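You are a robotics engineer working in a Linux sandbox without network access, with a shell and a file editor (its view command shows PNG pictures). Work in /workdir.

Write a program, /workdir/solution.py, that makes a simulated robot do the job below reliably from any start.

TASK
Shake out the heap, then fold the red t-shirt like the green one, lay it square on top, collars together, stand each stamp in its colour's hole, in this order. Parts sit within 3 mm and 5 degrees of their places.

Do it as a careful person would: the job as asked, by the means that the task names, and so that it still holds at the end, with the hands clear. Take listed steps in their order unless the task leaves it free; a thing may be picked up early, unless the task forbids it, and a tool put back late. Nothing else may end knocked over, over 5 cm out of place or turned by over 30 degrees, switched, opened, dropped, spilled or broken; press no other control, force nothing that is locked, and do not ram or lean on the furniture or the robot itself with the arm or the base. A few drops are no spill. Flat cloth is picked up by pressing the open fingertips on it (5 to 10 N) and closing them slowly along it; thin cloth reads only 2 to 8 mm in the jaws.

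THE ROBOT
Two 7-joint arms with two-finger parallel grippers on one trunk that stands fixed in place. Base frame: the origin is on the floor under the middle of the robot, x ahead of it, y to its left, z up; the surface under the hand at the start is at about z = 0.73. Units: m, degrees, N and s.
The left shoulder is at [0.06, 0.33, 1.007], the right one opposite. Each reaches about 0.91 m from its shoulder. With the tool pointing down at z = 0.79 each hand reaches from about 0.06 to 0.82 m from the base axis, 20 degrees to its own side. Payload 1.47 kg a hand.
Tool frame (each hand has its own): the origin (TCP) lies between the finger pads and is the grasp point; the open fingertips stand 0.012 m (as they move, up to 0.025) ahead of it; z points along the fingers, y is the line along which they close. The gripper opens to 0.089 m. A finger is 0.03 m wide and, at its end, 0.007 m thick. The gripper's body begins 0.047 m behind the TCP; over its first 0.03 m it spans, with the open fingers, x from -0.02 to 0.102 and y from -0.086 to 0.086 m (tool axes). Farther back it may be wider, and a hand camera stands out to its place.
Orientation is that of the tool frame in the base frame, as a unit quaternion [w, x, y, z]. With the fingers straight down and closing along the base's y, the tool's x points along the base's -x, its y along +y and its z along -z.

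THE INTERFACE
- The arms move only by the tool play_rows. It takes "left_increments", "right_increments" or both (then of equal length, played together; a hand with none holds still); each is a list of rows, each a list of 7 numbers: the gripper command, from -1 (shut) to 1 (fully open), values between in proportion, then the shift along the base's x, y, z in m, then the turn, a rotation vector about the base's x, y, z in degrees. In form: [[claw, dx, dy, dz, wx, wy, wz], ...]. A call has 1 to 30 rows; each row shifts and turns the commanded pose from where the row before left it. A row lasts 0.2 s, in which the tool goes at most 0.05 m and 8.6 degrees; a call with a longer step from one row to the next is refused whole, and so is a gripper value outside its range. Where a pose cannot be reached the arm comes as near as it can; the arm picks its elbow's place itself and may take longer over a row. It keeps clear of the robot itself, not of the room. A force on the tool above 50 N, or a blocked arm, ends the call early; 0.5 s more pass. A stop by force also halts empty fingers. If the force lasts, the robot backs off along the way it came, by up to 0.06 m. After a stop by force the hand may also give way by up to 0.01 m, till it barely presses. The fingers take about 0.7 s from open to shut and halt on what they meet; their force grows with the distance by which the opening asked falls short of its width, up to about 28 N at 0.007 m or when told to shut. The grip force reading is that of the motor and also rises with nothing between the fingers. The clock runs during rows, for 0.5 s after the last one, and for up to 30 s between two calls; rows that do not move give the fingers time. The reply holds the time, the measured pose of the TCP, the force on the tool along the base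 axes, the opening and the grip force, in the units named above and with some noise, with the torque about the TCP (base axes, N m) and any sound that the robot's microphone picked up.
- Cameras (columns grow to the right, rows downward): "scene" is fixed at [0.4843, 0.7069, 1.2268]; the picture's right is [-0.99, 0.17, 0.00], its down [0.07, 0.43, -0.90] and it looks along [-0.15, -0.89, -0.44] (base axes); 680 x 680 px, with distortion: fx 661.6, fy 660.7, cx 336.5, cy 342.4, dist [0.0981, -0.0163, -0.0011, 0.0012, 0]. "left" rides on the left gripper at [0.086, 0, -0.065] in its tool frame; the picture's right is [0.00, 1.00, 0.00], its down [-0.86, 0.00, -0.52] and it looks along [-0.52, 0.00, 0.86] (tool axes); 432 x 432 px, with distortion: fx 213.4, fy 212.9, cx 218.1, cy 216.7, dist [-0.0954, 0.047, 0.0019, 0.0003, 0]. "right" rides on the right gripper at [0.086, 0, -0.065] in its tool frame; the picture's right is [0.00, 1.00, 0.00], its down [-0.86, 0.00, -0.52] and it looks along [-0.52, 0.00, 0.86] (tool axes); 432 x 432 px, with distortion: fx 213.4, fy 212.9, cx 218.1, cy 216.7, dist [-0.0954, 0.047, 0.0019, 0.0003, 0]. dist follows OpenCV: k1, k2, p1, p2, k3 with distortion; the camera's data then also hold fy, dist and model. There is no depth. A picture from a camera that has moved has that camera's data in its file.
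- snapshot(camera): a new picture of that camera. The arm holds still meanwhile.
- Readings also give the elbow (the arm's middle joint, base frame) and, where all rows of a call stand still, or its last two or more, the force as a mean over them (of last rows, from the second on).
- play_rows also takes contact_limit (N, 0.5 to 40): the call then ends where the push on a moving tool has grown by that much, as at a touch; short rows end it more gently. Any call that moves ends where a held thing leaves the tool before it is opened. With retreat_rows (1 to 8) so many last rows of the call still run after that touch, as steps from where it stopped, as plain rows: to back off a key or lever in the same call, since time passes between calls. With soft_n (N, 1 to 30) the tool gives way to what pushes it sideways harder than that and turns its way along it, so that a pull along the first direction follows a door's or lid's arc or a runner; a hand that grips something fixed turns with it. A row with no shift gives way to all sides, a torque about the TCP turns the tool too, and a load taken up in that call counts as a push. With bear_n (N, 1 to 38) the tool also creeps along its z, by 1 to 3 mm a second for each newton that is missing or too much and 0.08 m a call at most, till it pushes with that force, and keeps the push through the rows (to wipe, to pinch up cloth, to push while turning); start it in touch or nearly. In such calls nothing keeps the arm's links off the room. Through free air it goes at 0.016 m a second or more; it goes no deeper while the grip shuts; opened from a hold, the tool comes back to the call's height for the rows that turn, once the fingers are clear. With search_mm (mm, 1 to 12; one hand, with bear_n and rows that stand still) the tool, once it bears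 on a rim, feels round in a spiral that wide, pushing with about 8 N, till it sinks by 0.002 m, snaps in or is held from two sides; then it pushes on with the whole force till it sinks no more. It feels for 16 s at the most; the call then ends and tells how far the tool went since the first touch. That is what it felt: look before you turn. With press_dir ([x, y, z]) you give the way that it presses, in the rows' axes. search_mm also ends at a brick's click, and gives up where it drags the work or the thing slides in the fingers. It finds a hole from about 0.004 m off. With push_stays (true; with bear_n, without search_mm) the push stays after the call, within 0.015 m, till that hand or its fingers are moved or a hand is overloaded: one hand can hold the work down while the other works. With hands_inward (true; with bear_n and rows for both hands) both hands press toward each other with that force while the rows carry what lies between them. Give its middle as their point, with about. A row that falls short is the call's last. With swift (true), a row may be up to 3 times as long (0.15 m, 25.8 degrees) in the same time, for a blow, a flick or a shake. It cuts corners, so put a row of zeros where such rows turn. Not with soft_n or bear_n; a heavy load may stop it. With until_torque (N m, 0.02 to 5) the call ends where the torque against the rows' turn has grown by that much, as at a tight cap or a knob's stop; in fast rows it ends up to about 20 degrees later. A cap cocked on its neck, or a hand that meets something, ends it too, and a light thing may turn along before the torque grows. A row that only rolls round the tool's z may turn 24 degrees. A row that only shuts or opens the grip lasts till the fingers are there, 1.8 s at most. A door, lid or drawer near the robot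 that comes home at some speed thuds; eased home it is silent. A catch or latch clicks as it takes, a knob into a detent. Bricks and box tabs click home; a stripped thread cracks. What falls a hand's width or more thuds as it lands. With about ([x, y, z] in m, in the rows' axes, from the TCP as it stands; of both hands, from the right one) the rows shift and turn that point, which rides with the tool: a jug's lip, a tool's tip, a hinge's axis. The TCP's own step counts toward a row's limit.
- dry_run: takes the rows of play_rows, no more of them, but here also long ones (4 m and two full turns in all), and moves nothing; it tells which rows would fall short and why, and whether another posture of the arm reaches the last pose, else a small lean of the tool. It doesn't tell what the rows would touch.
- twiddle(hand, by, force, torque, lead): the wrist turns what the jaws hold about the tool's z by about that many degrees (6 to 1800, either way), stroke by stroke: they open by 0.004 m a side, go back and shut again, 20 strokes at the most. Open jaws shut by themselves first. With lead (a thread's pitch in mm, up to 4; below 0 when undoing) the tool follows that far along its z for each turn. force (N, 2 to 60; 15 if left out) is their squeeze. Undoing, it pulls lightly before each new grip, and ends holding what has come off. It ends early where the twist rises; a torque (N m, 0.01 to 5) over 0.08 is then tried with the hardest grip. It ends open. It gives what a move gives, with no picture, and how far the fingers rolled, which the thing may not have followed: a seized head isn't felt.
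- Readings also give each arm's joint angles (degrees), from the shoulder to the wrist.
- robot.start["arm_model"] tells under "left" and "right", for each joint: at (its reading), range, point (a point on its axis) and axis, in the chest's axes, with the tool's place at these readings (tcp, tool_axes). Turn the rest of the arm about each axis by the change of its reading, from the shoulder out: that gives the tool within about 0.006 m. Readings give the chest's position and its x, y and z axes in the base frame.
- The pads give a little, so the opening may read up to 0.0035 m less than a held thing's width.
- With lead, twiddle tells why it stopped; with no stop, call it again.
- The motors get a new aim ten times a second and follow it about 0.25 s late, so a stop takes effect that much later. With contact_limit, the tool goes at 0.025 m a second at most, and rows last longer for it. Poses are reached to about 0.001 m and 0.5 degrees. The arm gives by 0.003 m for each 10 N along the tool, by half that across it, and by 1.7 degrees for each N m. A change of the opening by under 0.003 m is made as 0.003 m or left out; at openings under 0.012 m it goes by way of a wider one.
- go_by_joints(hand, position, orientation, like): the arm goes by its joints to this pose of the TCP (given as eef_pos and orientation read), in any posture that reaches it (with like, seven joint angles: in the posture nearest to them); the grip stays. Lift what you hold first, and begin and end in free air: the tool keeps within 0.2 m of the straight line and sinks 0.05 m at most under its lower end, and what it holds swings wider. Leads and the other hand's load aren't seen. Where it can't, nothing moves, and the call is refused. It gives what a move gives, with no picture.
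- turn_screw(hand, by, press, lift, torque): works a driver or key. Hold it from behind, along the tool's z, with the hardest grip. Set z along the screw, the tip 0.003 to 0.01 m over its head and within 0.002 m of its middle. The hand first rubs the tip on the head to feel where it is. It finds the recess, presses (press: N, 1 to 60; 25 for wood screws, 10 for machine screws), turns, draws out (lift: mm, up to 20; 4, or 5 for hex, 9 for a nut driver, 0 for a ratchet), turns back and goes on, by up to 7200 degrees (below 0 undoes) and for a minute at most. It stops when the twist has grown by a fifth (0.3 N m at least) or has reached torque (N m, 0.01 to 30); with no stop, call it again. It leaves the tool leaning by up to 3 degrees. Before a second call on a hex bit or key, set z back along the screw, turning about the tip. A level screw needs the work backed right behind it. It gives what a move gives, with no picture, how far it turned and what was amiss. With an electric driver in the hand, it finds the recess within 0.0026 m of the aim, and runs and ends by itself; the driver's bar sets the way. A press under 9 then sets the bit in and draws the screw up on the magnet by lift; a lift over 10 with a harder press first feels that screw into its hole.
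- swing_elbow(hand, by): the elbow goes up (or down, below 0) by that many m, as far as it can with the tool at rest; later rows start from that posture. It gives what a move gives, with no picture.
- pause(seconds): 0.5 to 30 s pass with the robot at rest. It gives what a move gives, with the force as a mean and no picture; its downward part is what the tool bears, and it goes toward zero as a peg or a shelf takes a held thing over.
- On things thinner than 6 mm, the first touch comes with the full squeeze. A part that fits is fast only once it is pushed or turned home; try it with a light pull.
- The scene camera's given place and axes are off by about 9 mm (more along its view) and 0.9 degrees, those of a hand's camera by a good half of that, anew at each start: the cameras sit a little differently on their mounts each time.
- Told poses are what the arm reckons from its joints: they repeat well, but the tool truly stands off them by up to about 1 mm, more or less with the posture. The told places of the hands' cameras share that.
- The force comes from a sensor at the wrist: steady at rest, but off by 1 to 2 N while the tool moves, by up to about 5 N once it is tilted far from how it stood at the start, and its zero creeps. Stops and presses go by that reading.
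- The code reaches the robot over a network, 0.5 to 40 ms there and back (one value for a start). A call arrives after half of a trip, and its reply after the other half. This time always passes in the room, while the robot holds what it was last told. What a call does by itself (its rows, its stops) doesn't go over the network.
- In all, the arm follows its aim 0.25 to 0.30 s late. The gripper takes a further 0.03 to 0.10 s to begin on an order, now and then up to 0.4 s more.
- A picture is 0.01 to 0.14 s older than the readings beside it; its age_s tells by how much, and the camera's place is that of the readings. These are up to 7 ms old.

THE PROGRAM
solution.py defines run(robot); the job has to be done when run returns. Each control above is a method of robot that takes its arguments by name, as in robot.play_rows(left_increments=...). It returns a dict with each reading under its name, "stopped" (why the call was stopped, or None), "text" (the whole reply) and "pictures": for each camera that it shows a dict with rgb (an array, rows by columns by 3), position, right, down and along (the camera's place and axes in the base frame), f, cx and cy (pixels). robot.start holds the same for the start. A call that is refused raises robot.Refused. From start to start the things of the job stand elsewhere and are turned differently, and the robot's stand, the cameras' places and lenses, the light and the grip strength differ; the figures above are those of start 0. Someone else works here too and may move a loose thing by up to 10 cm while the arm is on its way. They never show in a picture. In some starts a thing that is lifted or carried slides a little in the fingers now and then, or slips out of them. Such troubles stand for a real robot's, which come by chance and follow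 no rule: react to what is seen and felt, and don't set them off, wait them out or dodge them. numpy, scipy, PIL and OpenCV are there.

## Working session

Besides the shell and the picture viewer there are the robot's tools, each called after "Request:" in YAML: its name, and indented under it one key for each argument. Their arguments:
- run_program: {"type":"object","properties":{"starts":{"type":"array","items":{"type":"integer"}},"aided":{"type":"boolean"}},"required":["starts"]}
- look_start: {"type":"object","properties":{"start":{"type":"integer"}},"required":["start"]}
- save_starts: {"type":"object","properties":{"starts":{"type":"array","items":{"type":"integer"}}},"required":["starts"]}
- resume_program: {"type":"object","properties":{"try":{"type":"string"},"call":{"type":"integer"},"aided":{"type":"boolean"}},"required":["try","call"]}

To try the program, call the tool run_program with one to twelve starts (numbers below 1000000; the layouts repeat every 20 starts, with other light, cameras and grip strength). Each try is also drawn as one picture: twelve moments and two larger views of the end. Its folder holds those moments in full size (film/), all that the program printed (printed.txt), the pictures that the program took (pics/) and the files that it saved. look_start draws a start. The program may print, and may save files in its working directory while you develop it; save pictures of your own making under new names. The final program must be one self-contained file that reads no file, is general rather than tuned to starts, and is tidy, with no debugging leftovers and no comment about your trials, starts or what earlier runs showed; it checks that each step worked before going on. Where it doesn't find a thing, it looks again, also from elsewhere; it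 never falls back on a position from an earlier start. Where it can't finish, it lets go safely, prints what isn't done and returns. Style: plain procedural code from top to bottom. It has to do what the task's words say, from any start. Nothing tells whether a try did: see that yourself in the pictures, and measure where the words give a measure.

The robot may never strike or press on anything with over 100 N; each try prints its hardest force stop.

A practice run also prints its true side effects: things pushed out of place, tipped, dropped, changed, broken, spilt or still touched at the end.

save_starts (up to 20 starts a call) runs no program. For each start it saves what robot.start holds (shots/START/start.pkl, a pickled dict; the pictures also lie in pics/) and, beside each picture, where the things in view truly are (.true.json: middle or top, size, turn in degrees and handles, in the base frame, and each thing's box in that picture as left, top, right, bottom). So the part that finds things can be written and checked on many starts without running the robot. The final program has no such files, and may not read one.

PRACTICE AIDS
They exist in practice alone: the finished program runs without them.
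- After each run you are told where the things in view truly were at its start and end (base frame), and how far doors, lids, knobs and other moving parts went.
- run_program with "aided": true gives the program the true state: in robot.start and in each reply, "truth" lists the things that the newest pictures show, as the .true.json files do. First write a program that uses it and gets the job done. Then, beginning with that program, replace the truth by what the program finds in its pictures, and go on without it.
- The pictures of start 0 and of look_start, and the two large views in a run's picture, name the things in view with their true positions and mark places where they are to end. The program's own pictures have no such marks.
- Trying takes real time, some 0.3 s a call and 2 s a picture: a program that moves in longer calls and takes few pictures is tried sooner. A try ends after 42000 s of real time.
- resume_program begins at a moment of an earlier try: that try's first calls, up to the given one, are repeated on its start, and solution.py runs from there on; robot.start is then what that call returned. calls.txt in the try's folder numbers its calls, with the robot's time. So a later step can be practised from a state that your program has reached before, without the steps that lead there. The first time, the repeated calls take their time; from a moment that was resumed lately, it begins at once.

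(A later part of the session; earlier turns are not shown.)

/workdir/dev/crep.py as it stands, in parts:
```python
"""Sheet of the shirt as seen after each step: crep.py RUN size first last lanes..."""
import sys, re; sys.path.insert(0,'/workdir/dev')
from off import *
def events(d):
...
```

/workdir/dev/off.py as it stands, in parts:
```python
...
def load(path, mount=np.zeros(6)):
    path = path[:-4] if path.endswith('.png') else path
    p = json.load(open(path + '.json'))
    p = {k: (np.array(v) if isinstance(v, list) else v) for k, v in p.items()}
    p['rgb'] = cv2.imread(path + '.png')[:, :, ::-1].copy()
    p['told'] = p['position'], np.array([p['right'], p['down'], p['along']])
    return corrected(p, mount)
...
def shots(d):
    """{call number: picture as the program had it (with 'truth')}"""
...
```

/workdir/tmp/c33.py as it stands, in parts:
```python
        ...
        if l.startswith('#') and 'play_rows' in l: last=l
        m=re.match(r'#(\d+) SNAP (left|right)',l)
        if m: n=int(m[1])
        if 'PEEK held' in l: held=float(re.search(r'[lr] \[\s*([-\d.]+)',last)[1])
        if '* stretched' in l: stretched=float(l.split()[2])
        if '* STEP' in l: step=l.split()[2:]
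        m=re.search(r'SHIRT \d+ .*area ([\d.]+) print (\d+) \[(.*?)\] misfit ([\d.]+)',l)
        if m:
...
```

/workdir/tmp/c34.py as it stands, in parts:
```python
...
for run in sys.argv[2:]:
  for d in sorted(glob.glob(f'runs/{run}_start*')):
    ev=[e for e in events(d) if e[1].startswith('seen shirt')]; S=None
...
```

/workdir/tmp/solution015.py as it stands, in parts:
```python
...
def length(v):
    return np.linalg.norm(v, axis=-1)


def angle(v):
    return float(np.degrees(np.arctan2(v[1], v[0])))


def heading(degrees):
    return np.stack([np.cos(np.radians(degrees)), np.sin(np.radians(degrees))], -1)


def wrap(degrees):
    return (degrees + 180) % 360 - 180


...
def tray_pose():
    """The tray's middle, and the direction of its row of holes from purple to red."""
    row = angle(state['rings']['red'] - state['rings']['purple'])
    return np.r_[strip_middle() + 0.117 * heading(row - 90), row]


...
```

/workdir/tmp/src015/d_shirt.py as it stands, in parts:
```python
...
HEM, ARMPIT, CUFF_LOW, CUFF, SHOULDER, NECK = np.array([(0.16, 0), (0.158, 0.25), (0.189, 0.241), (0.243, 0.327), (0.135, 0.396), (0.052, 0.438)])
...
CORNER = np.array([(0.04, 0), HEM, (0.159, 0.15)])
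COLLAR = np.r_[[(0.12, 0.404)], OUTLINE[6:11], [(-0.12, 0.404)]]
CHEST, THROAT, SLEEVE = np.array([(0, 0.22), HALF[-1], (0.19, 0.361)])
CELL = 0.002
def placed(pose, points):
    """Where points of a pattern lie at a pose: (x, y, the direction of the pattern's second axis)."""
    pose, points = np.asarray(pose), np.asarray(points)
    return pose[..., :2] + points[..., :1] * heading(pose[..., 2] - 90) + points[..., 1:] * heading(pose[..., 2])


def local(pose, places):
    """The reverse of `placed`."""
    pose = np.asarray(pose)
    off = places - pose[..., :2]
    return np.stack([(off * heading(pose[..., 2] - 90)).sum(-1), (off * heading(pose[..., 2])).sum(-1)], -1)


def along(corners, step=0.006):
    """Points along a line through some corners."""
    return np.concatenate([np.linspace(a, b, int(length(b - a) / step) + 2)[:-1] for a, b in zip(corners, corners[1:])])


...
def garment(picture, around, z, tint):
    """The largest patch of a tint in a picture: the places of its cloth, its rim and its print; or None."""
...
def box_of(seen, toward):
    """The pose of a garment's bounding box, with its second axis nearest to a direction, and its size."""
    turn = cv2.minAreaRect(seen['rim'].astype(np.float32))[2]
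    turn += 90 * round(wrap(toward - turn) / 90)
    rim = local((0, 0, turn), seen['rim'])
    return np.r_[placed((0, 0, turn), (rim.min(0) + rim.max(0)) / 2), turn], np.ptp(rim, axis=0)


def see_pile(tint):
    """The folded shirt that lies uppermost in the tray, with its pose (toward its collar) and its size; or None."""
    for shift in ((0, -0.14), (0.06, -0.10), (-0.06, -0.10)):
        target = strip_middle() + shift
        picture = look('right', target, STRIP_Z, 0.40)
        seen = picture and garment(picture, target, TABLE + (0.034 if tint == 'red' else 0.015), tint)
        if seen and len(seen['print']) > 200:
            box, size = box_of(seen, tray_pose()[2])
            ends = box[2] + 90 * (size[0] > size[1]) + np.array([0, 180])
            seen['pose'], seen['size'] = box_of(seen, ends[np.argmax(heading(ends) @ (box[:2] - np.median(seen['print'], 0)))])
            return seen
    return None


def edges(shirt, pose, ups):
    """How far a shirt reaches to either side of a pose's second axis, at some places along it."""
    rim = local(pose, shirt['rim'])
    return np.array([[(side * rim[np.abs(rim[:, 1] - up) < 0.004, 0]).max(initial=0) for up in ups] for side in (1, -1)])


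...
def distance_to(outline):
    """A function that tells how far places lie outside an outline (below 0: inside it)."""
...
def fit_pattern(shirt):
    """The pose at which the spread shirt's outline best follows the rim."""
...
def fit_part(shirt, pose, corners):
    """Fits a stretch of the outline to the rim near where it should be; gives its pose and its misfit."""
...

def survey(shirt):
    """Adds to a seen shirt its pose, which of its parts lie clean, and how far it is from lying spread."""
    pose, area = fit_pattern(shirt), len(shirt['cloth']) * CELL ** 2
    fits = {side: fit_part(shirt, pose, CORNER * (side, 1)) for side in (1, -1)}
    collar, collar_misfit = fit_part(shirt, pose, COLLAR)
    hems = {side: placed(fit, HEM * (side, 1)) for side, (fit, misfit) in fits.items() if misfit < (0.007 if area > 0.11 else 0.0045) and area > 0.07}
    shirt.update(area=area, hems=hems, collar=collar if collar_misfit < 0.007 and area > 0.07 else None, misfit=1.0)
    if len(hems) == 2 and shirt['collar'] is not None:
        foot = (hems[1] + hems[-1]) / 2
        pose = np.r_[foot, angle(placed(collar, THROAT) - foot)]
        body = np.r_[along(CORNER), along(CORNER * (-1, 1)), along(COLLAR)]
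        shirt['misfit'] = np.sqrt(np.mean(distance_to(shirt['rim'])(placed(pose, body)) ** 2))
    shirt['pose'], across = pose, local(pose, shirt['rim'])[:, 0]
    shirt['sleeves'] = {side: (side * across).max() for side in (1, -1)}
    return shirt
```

View /workdir/tmp/a.png

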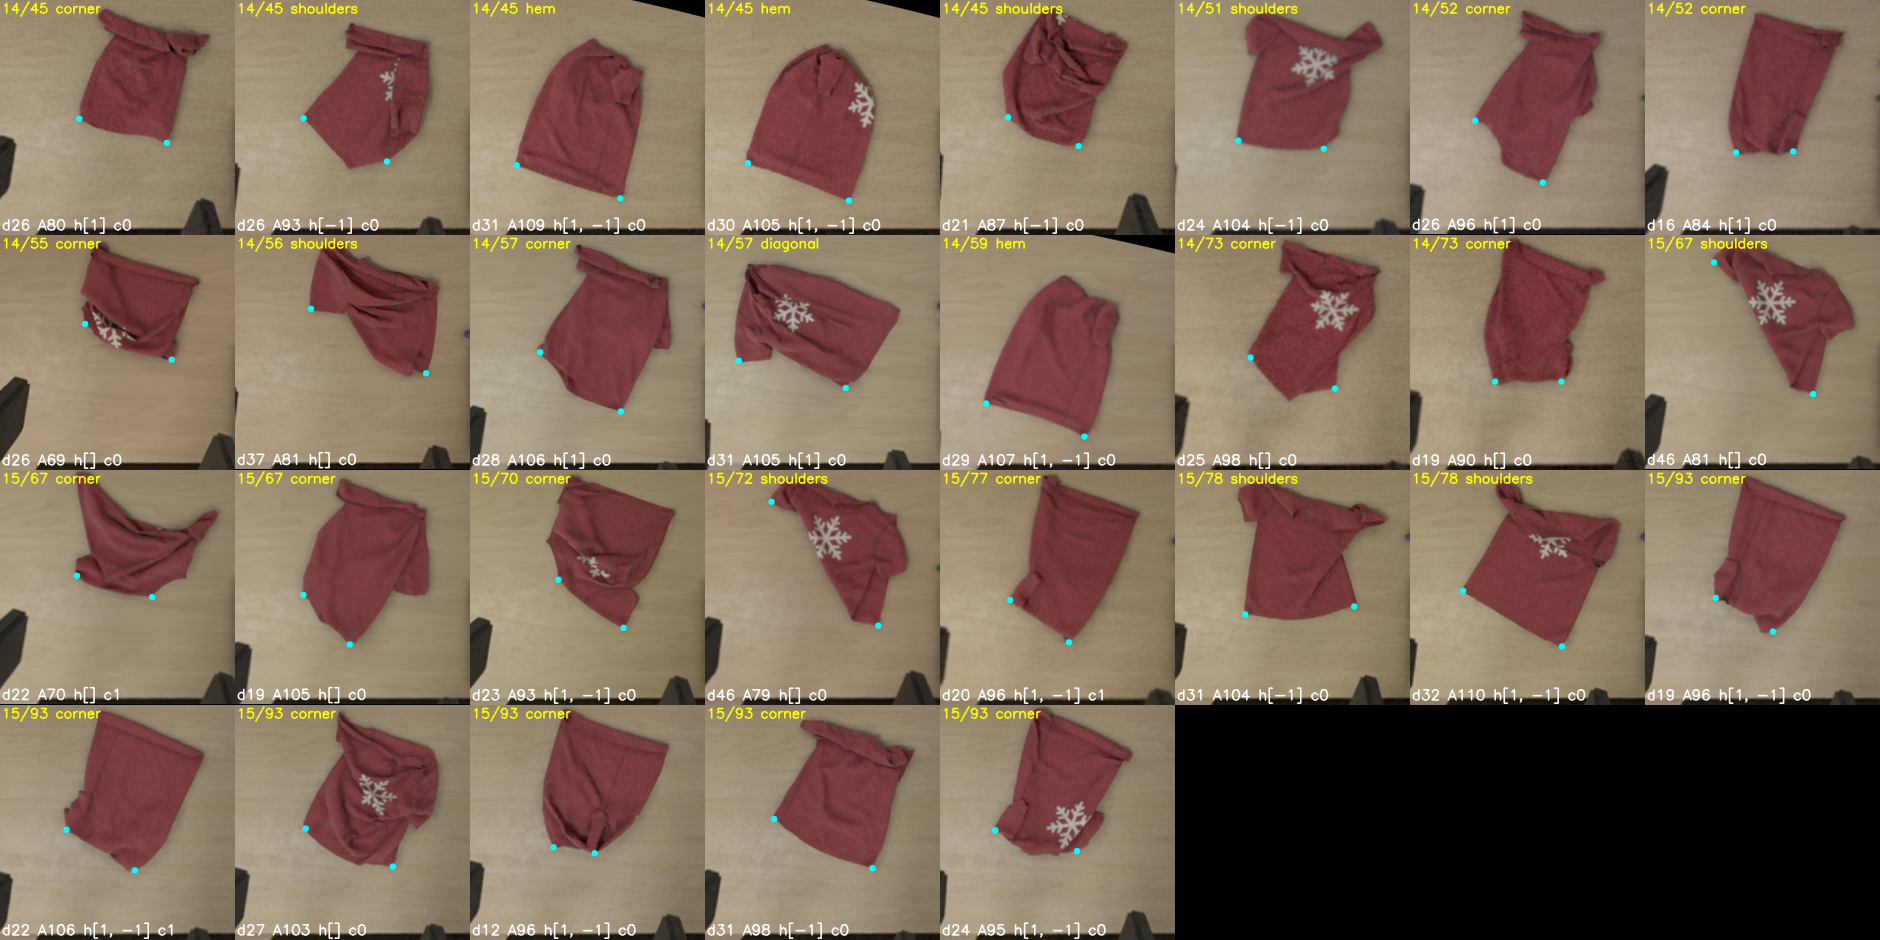

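```bash
cd /workdir && ls runs | sed 's/_start.*//' | uniq -c | tr '\n' ' '; grep -h '^   >' runs/*/log.txt | sed 's/[-0-9.]\+/N/g' | cut -c1-150 | sort | uniq -c | sort -rn | head -30
```

```text
      1 002       1 003       5 004      12 005       2 006       6 007       3 008      12 009      12 010      12 011      12 012      12 013      12 014      12 015       1 016       1 017       1 018       1 019    1214    > stops so far: N
    594    > stopped in row N (right hand): the force on the tool changed by as much as was asked; the commanded pose now lies on the row's line, as far along
    290    > hardest press of base, trunk or arm so far: N N
    213    > stopped in row N (left hand): the force on the tool changed by as much as was asked; the commanded pose now lies on the row's line, as far along 
     64    > the right tool went since the first touch: [N, N, N]
     56    > stops so far: N, the hardest at N N
     55    > the right forearm leant on something, up to N N
     42    > stopped in row N (right hand): it sank and bears again, or is held from two sides; the commanded pose is now the measured one
     30    > stopped in row N (right hand): the arm was blocked (forearm on something outside); the commanded pose is now the measured one
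     27    > right hand out of reach, approached as far as the arm can: row N (row N: the arm is stretched; short by N m and N degrees)
     22    > stopped in row N (right hand): the held thing left the tool; the commanded pose is now the measured one
     19    > right hand out of reach, approached as far as the arm can: row N (row N: joint N at its end (N is at the shoulder); short by N m and N degrees)
     12    > right hand out of reach, approached as far as the arm can: row N
     12    > left hand out of reach, approached as far as the arm can: row N
      6    > left hand out of reach, approached as far as the arm can: row N (row N: the arm would meet the other arm; short by N m and N degrees)
      5    > stopped in row N (right hand): the arm was blocked (arm near the robot's body); the commanded pose is now the measured one
      5    > stopped in row N (left hand): the force on the tool passed its limit at N N (the readings are from after the stop) (hand on the other arm); the c
      5    > right hand out of reach, approached as far as the arm can: row N (row N: joint N, N at its end (N is at the shoulder); short by N m and N degrees
      4    > stopped in row N (right hand): the arm was blocked; the commanded pose is now the measured one
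      4    > heard: thud
      3    > stopped in row N (right hand): the force on the tool passed its limit at N N (the readings are from after the stop) (hand on the other arm); the 
      3    > stopped in row N (left hand): the held thing left the tool; the commanded pose is now the measured one
      3    > left hand out of reach, approached as far as the arm can: row N (row N: the arm is stretched; short by N m and N degrees)
      2    > stopped in row N (right hand): the force on the tool changed by as much as was asked (hand on the other arm); the commanded pose now lies on the 
      2    > stopped in row N (left hand): the force on the tool changed by as much as was asked (hand on the other arm); the commanded pose now lies on the r
      1    > the right upper arm leant on something, up to N N
      1    > stopped in row N (right hand): the arm was blocked (upper arm on something outside); the commanded pose is now the measured one
      1    > stopped (right hand): the arm was blocked; the commanded pose is now the measured one
      1    > stopped (right hand): the arm was blocked (forearm on something outside); the commanded pose is now the measured one
      1    > right hand out of reach, approached as far as the arm can: row N (row N: the arm would meet the robot's body; short by N m and N degrees)
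```

```bash
cd /workdir && grep -B1 'held thing left\|heard: thud' runs/*/log.txt | grep -v '^--' | grep '#' | sed 's#/log.txt-# #; s/real=[0-9]*//; s/F=\[[^]]*\]//g; s/J=\[[^]]*\]//g' | cut -c6-170; grep -c '\* stamp ' runs/*/log.txt | grep -v ':0' | awk -F: '{s+=$2; n++} END {print n, "lanes", s, "stamp picks"}'
```

```text
010_start27 #96 play_rows n=14 t=188.2 dt=1.3  | r [ 0.5949 -0.1394  0.8608] w=0.0  
010_start27 #124 play_rows n=17 t=233.4 dt=1.3  | r [ 0.6494 -0.3791  0.8604] w=0.0  
010_start29 #98 play_rows n=5 t=191.2 dt=1.7  | r [ 0.5262 -0.1312  0.8599] w=0.0496  
010_start34 #157 play_rows n=12 t=312.7 dt=2.1  | r [ 0.4974 -0.1249  0.8598] w=0.0  
011_start1 #245 play_rows n=25 t=440.9 dt=3.2  | r [ 0.4907 -0.0544  0.8601] w=0.0  
011_start1 #299 play_rows n=30 t=547.6 dt=3.0  | r [ 0.5994 -0.1333  0.8594] w=0.0  
011_start1 #357 play_rows n=19 t=644.6 dt=1.5  | r [ 0.6081 -0.1786  0.8595] w=0.0  
011_start10 #237 play_rows n=22 t=431.7 dt=2.0  | r [ 0.5687 -0.0634  0.8597] w=0.0  
011_start10 #321 play_rows n=17 t=581.7 dt=1.6  | r [ 0.6319 -0.0979  0.8608] w=0.0  
011_start9 #211 play_rows n=27 t=387.6 dt=4.5  | r [ 0.3734 -0.0556  0.8602] w=0.0  
012_start11 #219 play_rows n=5 t=422.6 dt=1.1  | l [0.3409 0.0509 0.7624] w=0.0   | r [0.5152 0.0932 0.7607] w=0.0  
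012_start18 #301 play_rows n=19 t=580.5 dt=3.2  | r [ 0.5304 -0.0532  0.8598] w=0.0  
012_start18 #348 play_rows n=22 t=658.7 dt=1.6  | r [0.4956 0.0219 0.8594] w=0.0  
012_start20 #237 play_rows n=26 t=458.6 dt=1.7  | r [ 0.5865 -0.2587  0.8607] w=0.0  
013_start1 #211 play_rows n=5 t=394.4 dt=1.8  | l [0.3479 0.0692 0.7672] w=0.0   | r [0.4891 0.0197 0.7697] w=0.0028  
013_start8 #323 play_rows n=23 t=626.1 dt=2.9  | r [ 0.4903 -0.0559  0.8598] w=0.0  
013_start9 #251 play_rows n=27 t=489.2 dt=5.1  | r [ 0.3148 -0.0545  0.8601] w=0.0  
014_start41 #780 play_rows n=29 t=1298.6 dt=2.8  | r [ 0.6026 -0.1719  0.8599] w=0.0  
014_start41 #916 play_rows n=17 t=1506.8 dt=2.7  | r [ 0.3801 -0.0455  0.8601] w=0.0  
014_start73 #416 play_rows n=5 t=651.1 dt=1.8  | l [0.3764 0.0672 0.7689] w=0.0   | r [0.4738 0.0047 0.7684] w=0.002  
015_start69 #721 play_rows n=22 t=1200.2 dt=2.4  | r [ 0.5316 -0.0529  0.8598] w=0.0  
015_start72 #685 play_rows n=16 t=1114.8 dt=1.3  | r [ 0.5455 -0.0758  0.8604] w=0.0  
60 lanes 499 stamp picks
```

```bash
cd /workdir && python3 - <<'E'
import re
def sub(path, old, new):
    s = open(path).read(); assert s.count(old) == 1, (path, old[:60], s.count(old)); open(path, 'w').write(s.replace(old, new))
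D, E = 'src/d_shirt.py', 'src/e_cloth.py'
sub(D, '''    turn += 90 * round(wrap(toward - turn) / 90)
    rim =''', '''    turn += 90 * round(wrap(toward - turn) / 90)
    across, up = local((*seen['cloth'].mean(0), turn), seen['cloth']).T
    body = np.abs(up) < 0.33 * np.ptp(up)
    turn -= np.degrees(np.polyfit(up[body], across[body], 1)[0])
    rim =''')
sub(D, '''TABLE + (0.034 if tint == 'red' else 0.015), tint)
        if seen and len(seen['print']) > 200:
            box, size = box_of(seen, tray_pose()[2])
            ends = box[2] + 90 * (size[0] > size[1]) + np.array([0, 180])
            seen['pose'], seen['size'] = box_of(seen, ends[np.argmax(heading(ends) @ (box[:2] - np.median(seen['print'], 0)))])
''', '''TABLE + (0.042 if tint == 'red' else 0.015), tint)
        if seen and len(seen['print']) > 200:
            seen['pose'], seen['size'] = box_of(seen, angle(seen['cloth'].mean(0) - np.median(seen['print'], 0)))
''')
s = open(D).read(); s = s[:s.index('def survey(shirt):')] + '''def align(shirt, pose):
    """The pose that the collar and the first side's hem corner give, and the misfit of these two parts there."""
    corner, throat = placed(fit_part(shirt, pose, CORNER)[0], HEM), placed(fit_part(shirt, pose, COLLAR[:-1])[0], THROAT)
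    turn = angle(throat - corner) - np.degrees(np.arcsin(HEM[0] / length(throat - corner)))
    pose = np.r_[placed((*corner, turn), -HEM), turn]
    return pose, np.sqrt(np.mean(distance_to(shirt['rim'])(placed(pose, np.r_[along(CORNER), along(COLLAR[:-1])])) ** 2))


def survey(shirt):
    """Adds to a seen shirt its pose and area, and those of its hem corners and collar that lie clean."""
    pose, area = fit_pattern(shirt), len(shirt['cloth']) * CELL ** 2
    fits = {side: fit_part(shirt, pose, CORNER * (side, 1)) for side in (1, -1)}
    collar, collar_misfit = fit_part(shirt, pose, COLLAR)
    hems = {side: placed(fit, HEM * (side, 1)) for side, (fit, misfit) in fits.items() if misfit < (0.007 if area > 0.11 else 0.0045) and area > 0.07}
    shirt.update(area=area, hems=hems, collar=collar if collar_misfit < 0.007 and area > 0.07 else None)
    shirt['pose'], shirt['misfit'] = align(shirt, pose)
    return shirt
'''
open(D, 'w').write(s)
E
cat > tmp/c35.py <<'E'
"""New alignment on all side-lay results: c35.py RUN..."""
import sys; sys.path.insert(0,'/workdir/dev')
from crep import *
rows=[]
for run in sys.argv[1:]:
  for d in sorted(glob.glob(f'runs/{run}_start*')):
    prev=None; step=None; last=None; n=None; S=None
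    for l in open(d+'/log.txt'):
        if l.startswith('#') and 'play_rows' in l: last=l
        m=re.match(r'#(\d+) SNAP (left|right)',l)
        if m: n=int(m[1])
        if 'PEEK held' in l: held=float(re.search(r'[lr] \[\s*([-\d.]+)',last)[1])
        if '* STEP' in l: step=l.split()[2:]
        m=re.search(r'SHIRT \d+ .*area ([\d.]+) print (\d+) \[(.*?)\] misfit ([\d.]+)',l)
        if m:
            cur=dict(up=int(m[2])>300,th=float(m[3].split()[2])%360,mis=min(float(m[4]),0.099))
            if step and step[0]=='side' and step[1]=='True' and prev and held>0.55 and step[2]=='1':
                S=S or shots(d); g=survey(garment(S[n],(0.47,0.2),0.734,'red')); e=edges(g,g['pose'],[0.03,0.12,0.21]); a=local(g['pose'],g['rim'])
                print('%-12s #%d old %4.1f new %4.1f th %.0f near %s far %s sleeves %.3f %.3f len %.3f hems %s A %.3f'%(d[5:],n,1000*cur['mis'],1000*g['misfit'],g['pose'][2]%360,e[0].round(3),e[1].round(3),a[:,0].max(),-a[:,0].min(),np.ptp(a[:,1]),list(g['hems']),g['area']))
            prev=cur; step=None
E
python3 tmp/c35.py 014 015
```

```text
014_start41  #272 old  6.3 new  5.3 th 244 near [0.161 0.159 0.162] far [0.151 0.154 0.153] sleeves 0.253 0.183 len 0.432 hems [1, -1] A 0.139
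014_start41  #504 old 11.1 new  3.8 th 243 near [0.161 0.167 0.167] far [0.124 0.127 0.132] sleeves 0.253 0.168 len 0.433 hems [1, -1] A 0.132
014_start41  #608 old  5.2 new  4.2 th 244 near [0.161 0.164 0.165] far [0.159 0.157 0.153] sleeves 0.251 0.177 len 0.433 hems [1, -1] A 0.140
014_start42  #488 old  3.4 new  1.4 th 242 near [0.162 0.161 0.161] far [0.156 0.154 0.154] sleeves 0.253 0.184 len 0.442 hems [1, -1] A 0.142
014_start44  #172 old 10.3 new  4.2 th 241 near [0.159 0.16  0.161] far [0.129 0.153 0.157] sleeves 0.257 0.195 len 0.432 hems [1, -1] A 0.139
014_start44  #434 old  5.7 new  4.6 th 241 near [0.16  0.164 0.168] far [0.142 0.153 0.154] sleeves 0.258 0.222 len 0.435 hems [1, -1] A 0.146
014_start51  #576 old 11.4 new  3.1 th 244 near [0.162 0.165 0.165] far [0.118 0.127 0.138] sleeves 0.254 0.166 len 0.434 hems [1, -1] A 0.133
014_start52  #319 old  8.6 new  1.8 th 243 near [0.162 0.163 0.164] far [0.13  0.134 0.137] sleeves 0.254 0.167 len 0.440 hems [1, -1] A 0.135
014_start54  #277 old 10.1 new  5.2 th 244 near [0.162 0.164 0.166] far [0.131 0.135 0.137] sleeves 0.250 0.172 len 0.432 hems [1, -1] A 0.133
014_start54  #512 old  9.9 new  3.8 th 246 near [0.163 0.167 0.168] far [0.122 0.127 0.132] sleeves 0.259 0.152 len 0.441 hems [1, -1] A 0.133
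014_start54  #641 old  8.7 new  6.5 th 247 near [0.161 0.162 0.162] far [0.144 0.144 0.146] sleeves 0.248 0.166 len 0.431 hems [1, -1] A 0.134
014_start56  #418 old  5.3 new  3.8 th 247 near [0.16  0.163 0.16 ] far [0.151 0.157 0.154] sleeves 0.253 0.173 len 0.434 hems [1, -1] A 0.139
014_start57  #517 old  6.4 new  5.1 th 246 near [0.161 0.165 0.162] far [0.149 0.154 0.152] sleeves 0.236 0.170 len 0.430 hems [1, -1] A 0.136
014_start73  #360 old  5.5 new  1.8 th 239 near [0.162 0.163 0.164] far [0.137 0.147 0.156] sleeves 0.247 0.211 len 0.440 hems [1, -1] A 0.145
015_start60  #263 old  6.9 new  2.0 th 244 near [0.161 0.163 0.165] far [0.137 0.156 0.154] sleeves 0.259 0.172 len 0.435 hems [1, -1] A 0.141
015_start65  #173 old  9.0 new  6.6 th 248 near [0.163 0.167 0.169] far [0.148 0.15  0.146] sleeves 0.245 0.157 len 0.431 hems [1, -1] A 0.133
015_start65  #310 old  5.8 new  4.4 th 245 near [0.163 0.163 0.163] far [0.156 0.155 0.15 ] sleeves 0.254 0.170 len 0.433 hems [1, -1] A 0.139
015_start65  #545 old 11.6 new  4.1 th 245 near [0.161 0.162 0.162] far [0.123 0.126 0.129] sleeves 0.256 0.162 len 0.434 hems [1, -1] A 0.131
015_start67  #174 old  5.1 new  2.9 th 243 near [0.162 0.162 0.16 ] far [0.157 0.155 0.153] sleeves 0.255 0.173 len 0.438 hems [1, -1] A 0.139
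015_start70  #400 old  8.8 new  1.4 th 245 near [0.161 0.163 0.163] far [0.13  0.135 0.139] sleeves 0.255 0.178 len 0.441 hems [1, -1] A 0.137
015_start72  #178 old 17.6 new  8.2 th 250 near [0.163 0.168 0.174] far [0.147 0.147 0.127] sleeves 0.264 0.153 len 0.431 hems [1, -1] A 0.131
015_start72  #530 old  5.3 new  3.7 th 244 near [0.158 0.168 0.167] far [0.146 0.145 0.145] sleeves 0.259 0.162 len 0.440 hems [1, -1] A 0.138
015_start77  #411 old  5.4 new  3.6 th 244 near [0.162 0.165 0.164] far [0.159 0.151 0.149] sleeves 0.252 0.183 len 0.434 hems [1, -1] A 0.140
015_start78  #295 old  3.2 new  2.3 th 242 near [0.16  0.16  0.162] far [0.15  0.157 0.157] sleeves 0.258 0.195 len 0.443 hems [1, -1] A 0.146
```

```bash
cd /workdir && cat > tmp/c36.py <<'E'
"""Survey of all seen states: c36.py RUN... -> tmp/sv.pkl"""
import sys; sys.path.insert(0,'/workdir/dev')
from crep import *
out=[]
for run in sys.argv[2:]:
  for d in sorted(glob.glob(f'runs/{run}_start*')):
    ev=[e for e in events(d) if e[1].startswith('seen shirt')]; S=shots(d)
    for (n,lab),(n2,lab2) in zip(ev,ev[1:]+[(0,'')]):
        if lab[11:] in ('corner','shoulders','hem','side','diagonal','fold'):
            g=survey(garment(S[n],(0.47,0.2),0.734,'red')); out.append((d,n,lab[11:],lab2[11:],g,S[n]['rings']))
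pickle.dump(out,open(sys.argv[1],'wb'))
E
(python3 tmp/c36.py tmp/sv14.pkl 014 & python3 tmp/c36.py tmp/sv15.pkl 015; wait) 2>&1 | tail -5; python3 - <<'E'
import pickle,numpy as np
L=pickle.load(open('/workdir/tmp/sv14.pkl','rb'))+pickle.load(open('/workdir/tmp/sv15.pkl','rb'))
from collections import defaultdict
T=defaultdict(list)
for d,n,a,b,g,_ in L:
    old=g['area']>0.115 and g['collar'] is not None and 1 in g['hems']
    T[a,old].append('%.0f/%.0f'%(1000*g['misfit'],1000*g['area']))
for k in sorted(T): print(k,' '.join(sorted(T[k],key=lambda s:float(s.split('/')[0]))))
E
```

```text
('corner', False) 10/96 16/145 24/106 26/98 26/105 28/70 30/106 31/95 34/122 34/101 35/84 39/103 39/96 42/119 42/106 44/96 45/96 46/96 57/90 58/98 66/93 68/80 68/69 69/99 96/82
('corner', True) 7/127 12/120 14/130 15/128 16/130 18/126 21/125 21/129 27/118
('diagonal', False) 10/61 11/80 18/107 20/98 21/105 21/89 24/88 24/78 25/102 25/89 25/85 26/83 26/97 27/89 27/88 28/100 28/105 28/86 28/106 29/105 29/96 30/79 31/125 31/74 33/86 35/86 35/92 36/78 36/78 37/83 38/93 38/82 41/122 42/86 43/89 45/58 46/118 47/61 48/75 48/81 53/72 54/69 55/74 58/115 59/61 60/67 61/115 66/83 70/78 74/72 74/62 76/63 77/71 77/52 78/104 80/78 82/91 84/98 89/52 97/68 100/97 106/93 108/89 109/89 112/92 113/90 113/82 114/88 115/60 118/85 118/85 124/85
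('diagonal', True) 17/139
('fold', False) 8/72 10/78 10/78 10/68 11/77 11/75 11/77 11/76 11/69 11/68 12/79 12/76 12/73 12/75 12/71 13/78 13/69 13/68 17/101 22/110 24/78 25/110 26/99 26/105 28/109 28/111 30/106 30/111 30/110 31/103 31/107 32/110 32/101 32/102 33/104 33/98 34/104 34/109 34/106 34/108 35/106 35/99 36/114 36/112 37/107 38/109 38/106 38/97 39/112 41/110 42/107 43/100 58/81 62/80 65/79 69/74 69/71 70/73 71/71 71/73 72/69 73/72 73/70 73/70 85/67
('hem', False) 23/108 24/107 28/109 28/102 29/105 31/105 32/105 44/95
('hem', True) 3/142 3/140 3/140 3/141 4/138 4/139 5/139 6/136 6/139 6/138 6/137 7/141 8/131 10/138
('shoulders', False) 23/124 31/126 34/128 35/129 35/130 36/127 37/93 44/93 47/110 48/115 52/112 54/81 58/79 59/104 75/87 79/104 103/81
('shoulders', True) 2/147 2/148 2/144 3/146 3/145 4/143 5/142 5/144 5/144 5/143 5/145 5/147 6/142 7/146 7/146 7/139 7/145 8/144 8/143 9/139 9/128 10/143 10/144 12/138 12/128 15/141 19/135 21/136 22/133 23/141 26/124 36/136 47/119
('side', True) 1/142 1/137 2/135 2/145 2/141 2/146 3/133 3/145 3/147 3/139 3/142 4/132 4/140 4/139 4/133 4/145 4/142 4/139 4/143 4/144 4/139 4/131 4/138 4/140 5/139 5/145 5/143 5/146 5/141 5/133 5/136 5/136 5/143 5/141 5/146 5/145 5/142 6/147 6/135 6/136 6/141 6/142 6/140 6/147 6/149 6/139 6/144 7/137 7/134 7/141 7/140 7/137 7/147 7/133 7/140 8/139 8/138 8/138 8/143 8/139 8/143 8/138 8/142 8/132 8/145 8/137 8/139 8/131 8/128 9/136 9/137 9/143 9/133 9/143 10/136 10/135 10/139 10/136 10/140 10/135 10/144 10/132 10/132 11/140 11/138 11/137 11/132 11/137 11/144 11/140 11/133 12/134 12/136 13/139 13/140 15/136 15/141 15/135 15/135 16/143 16/139 16/137 17/139 20/130 21/132 21/135 23/133 24/135 27/127
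```

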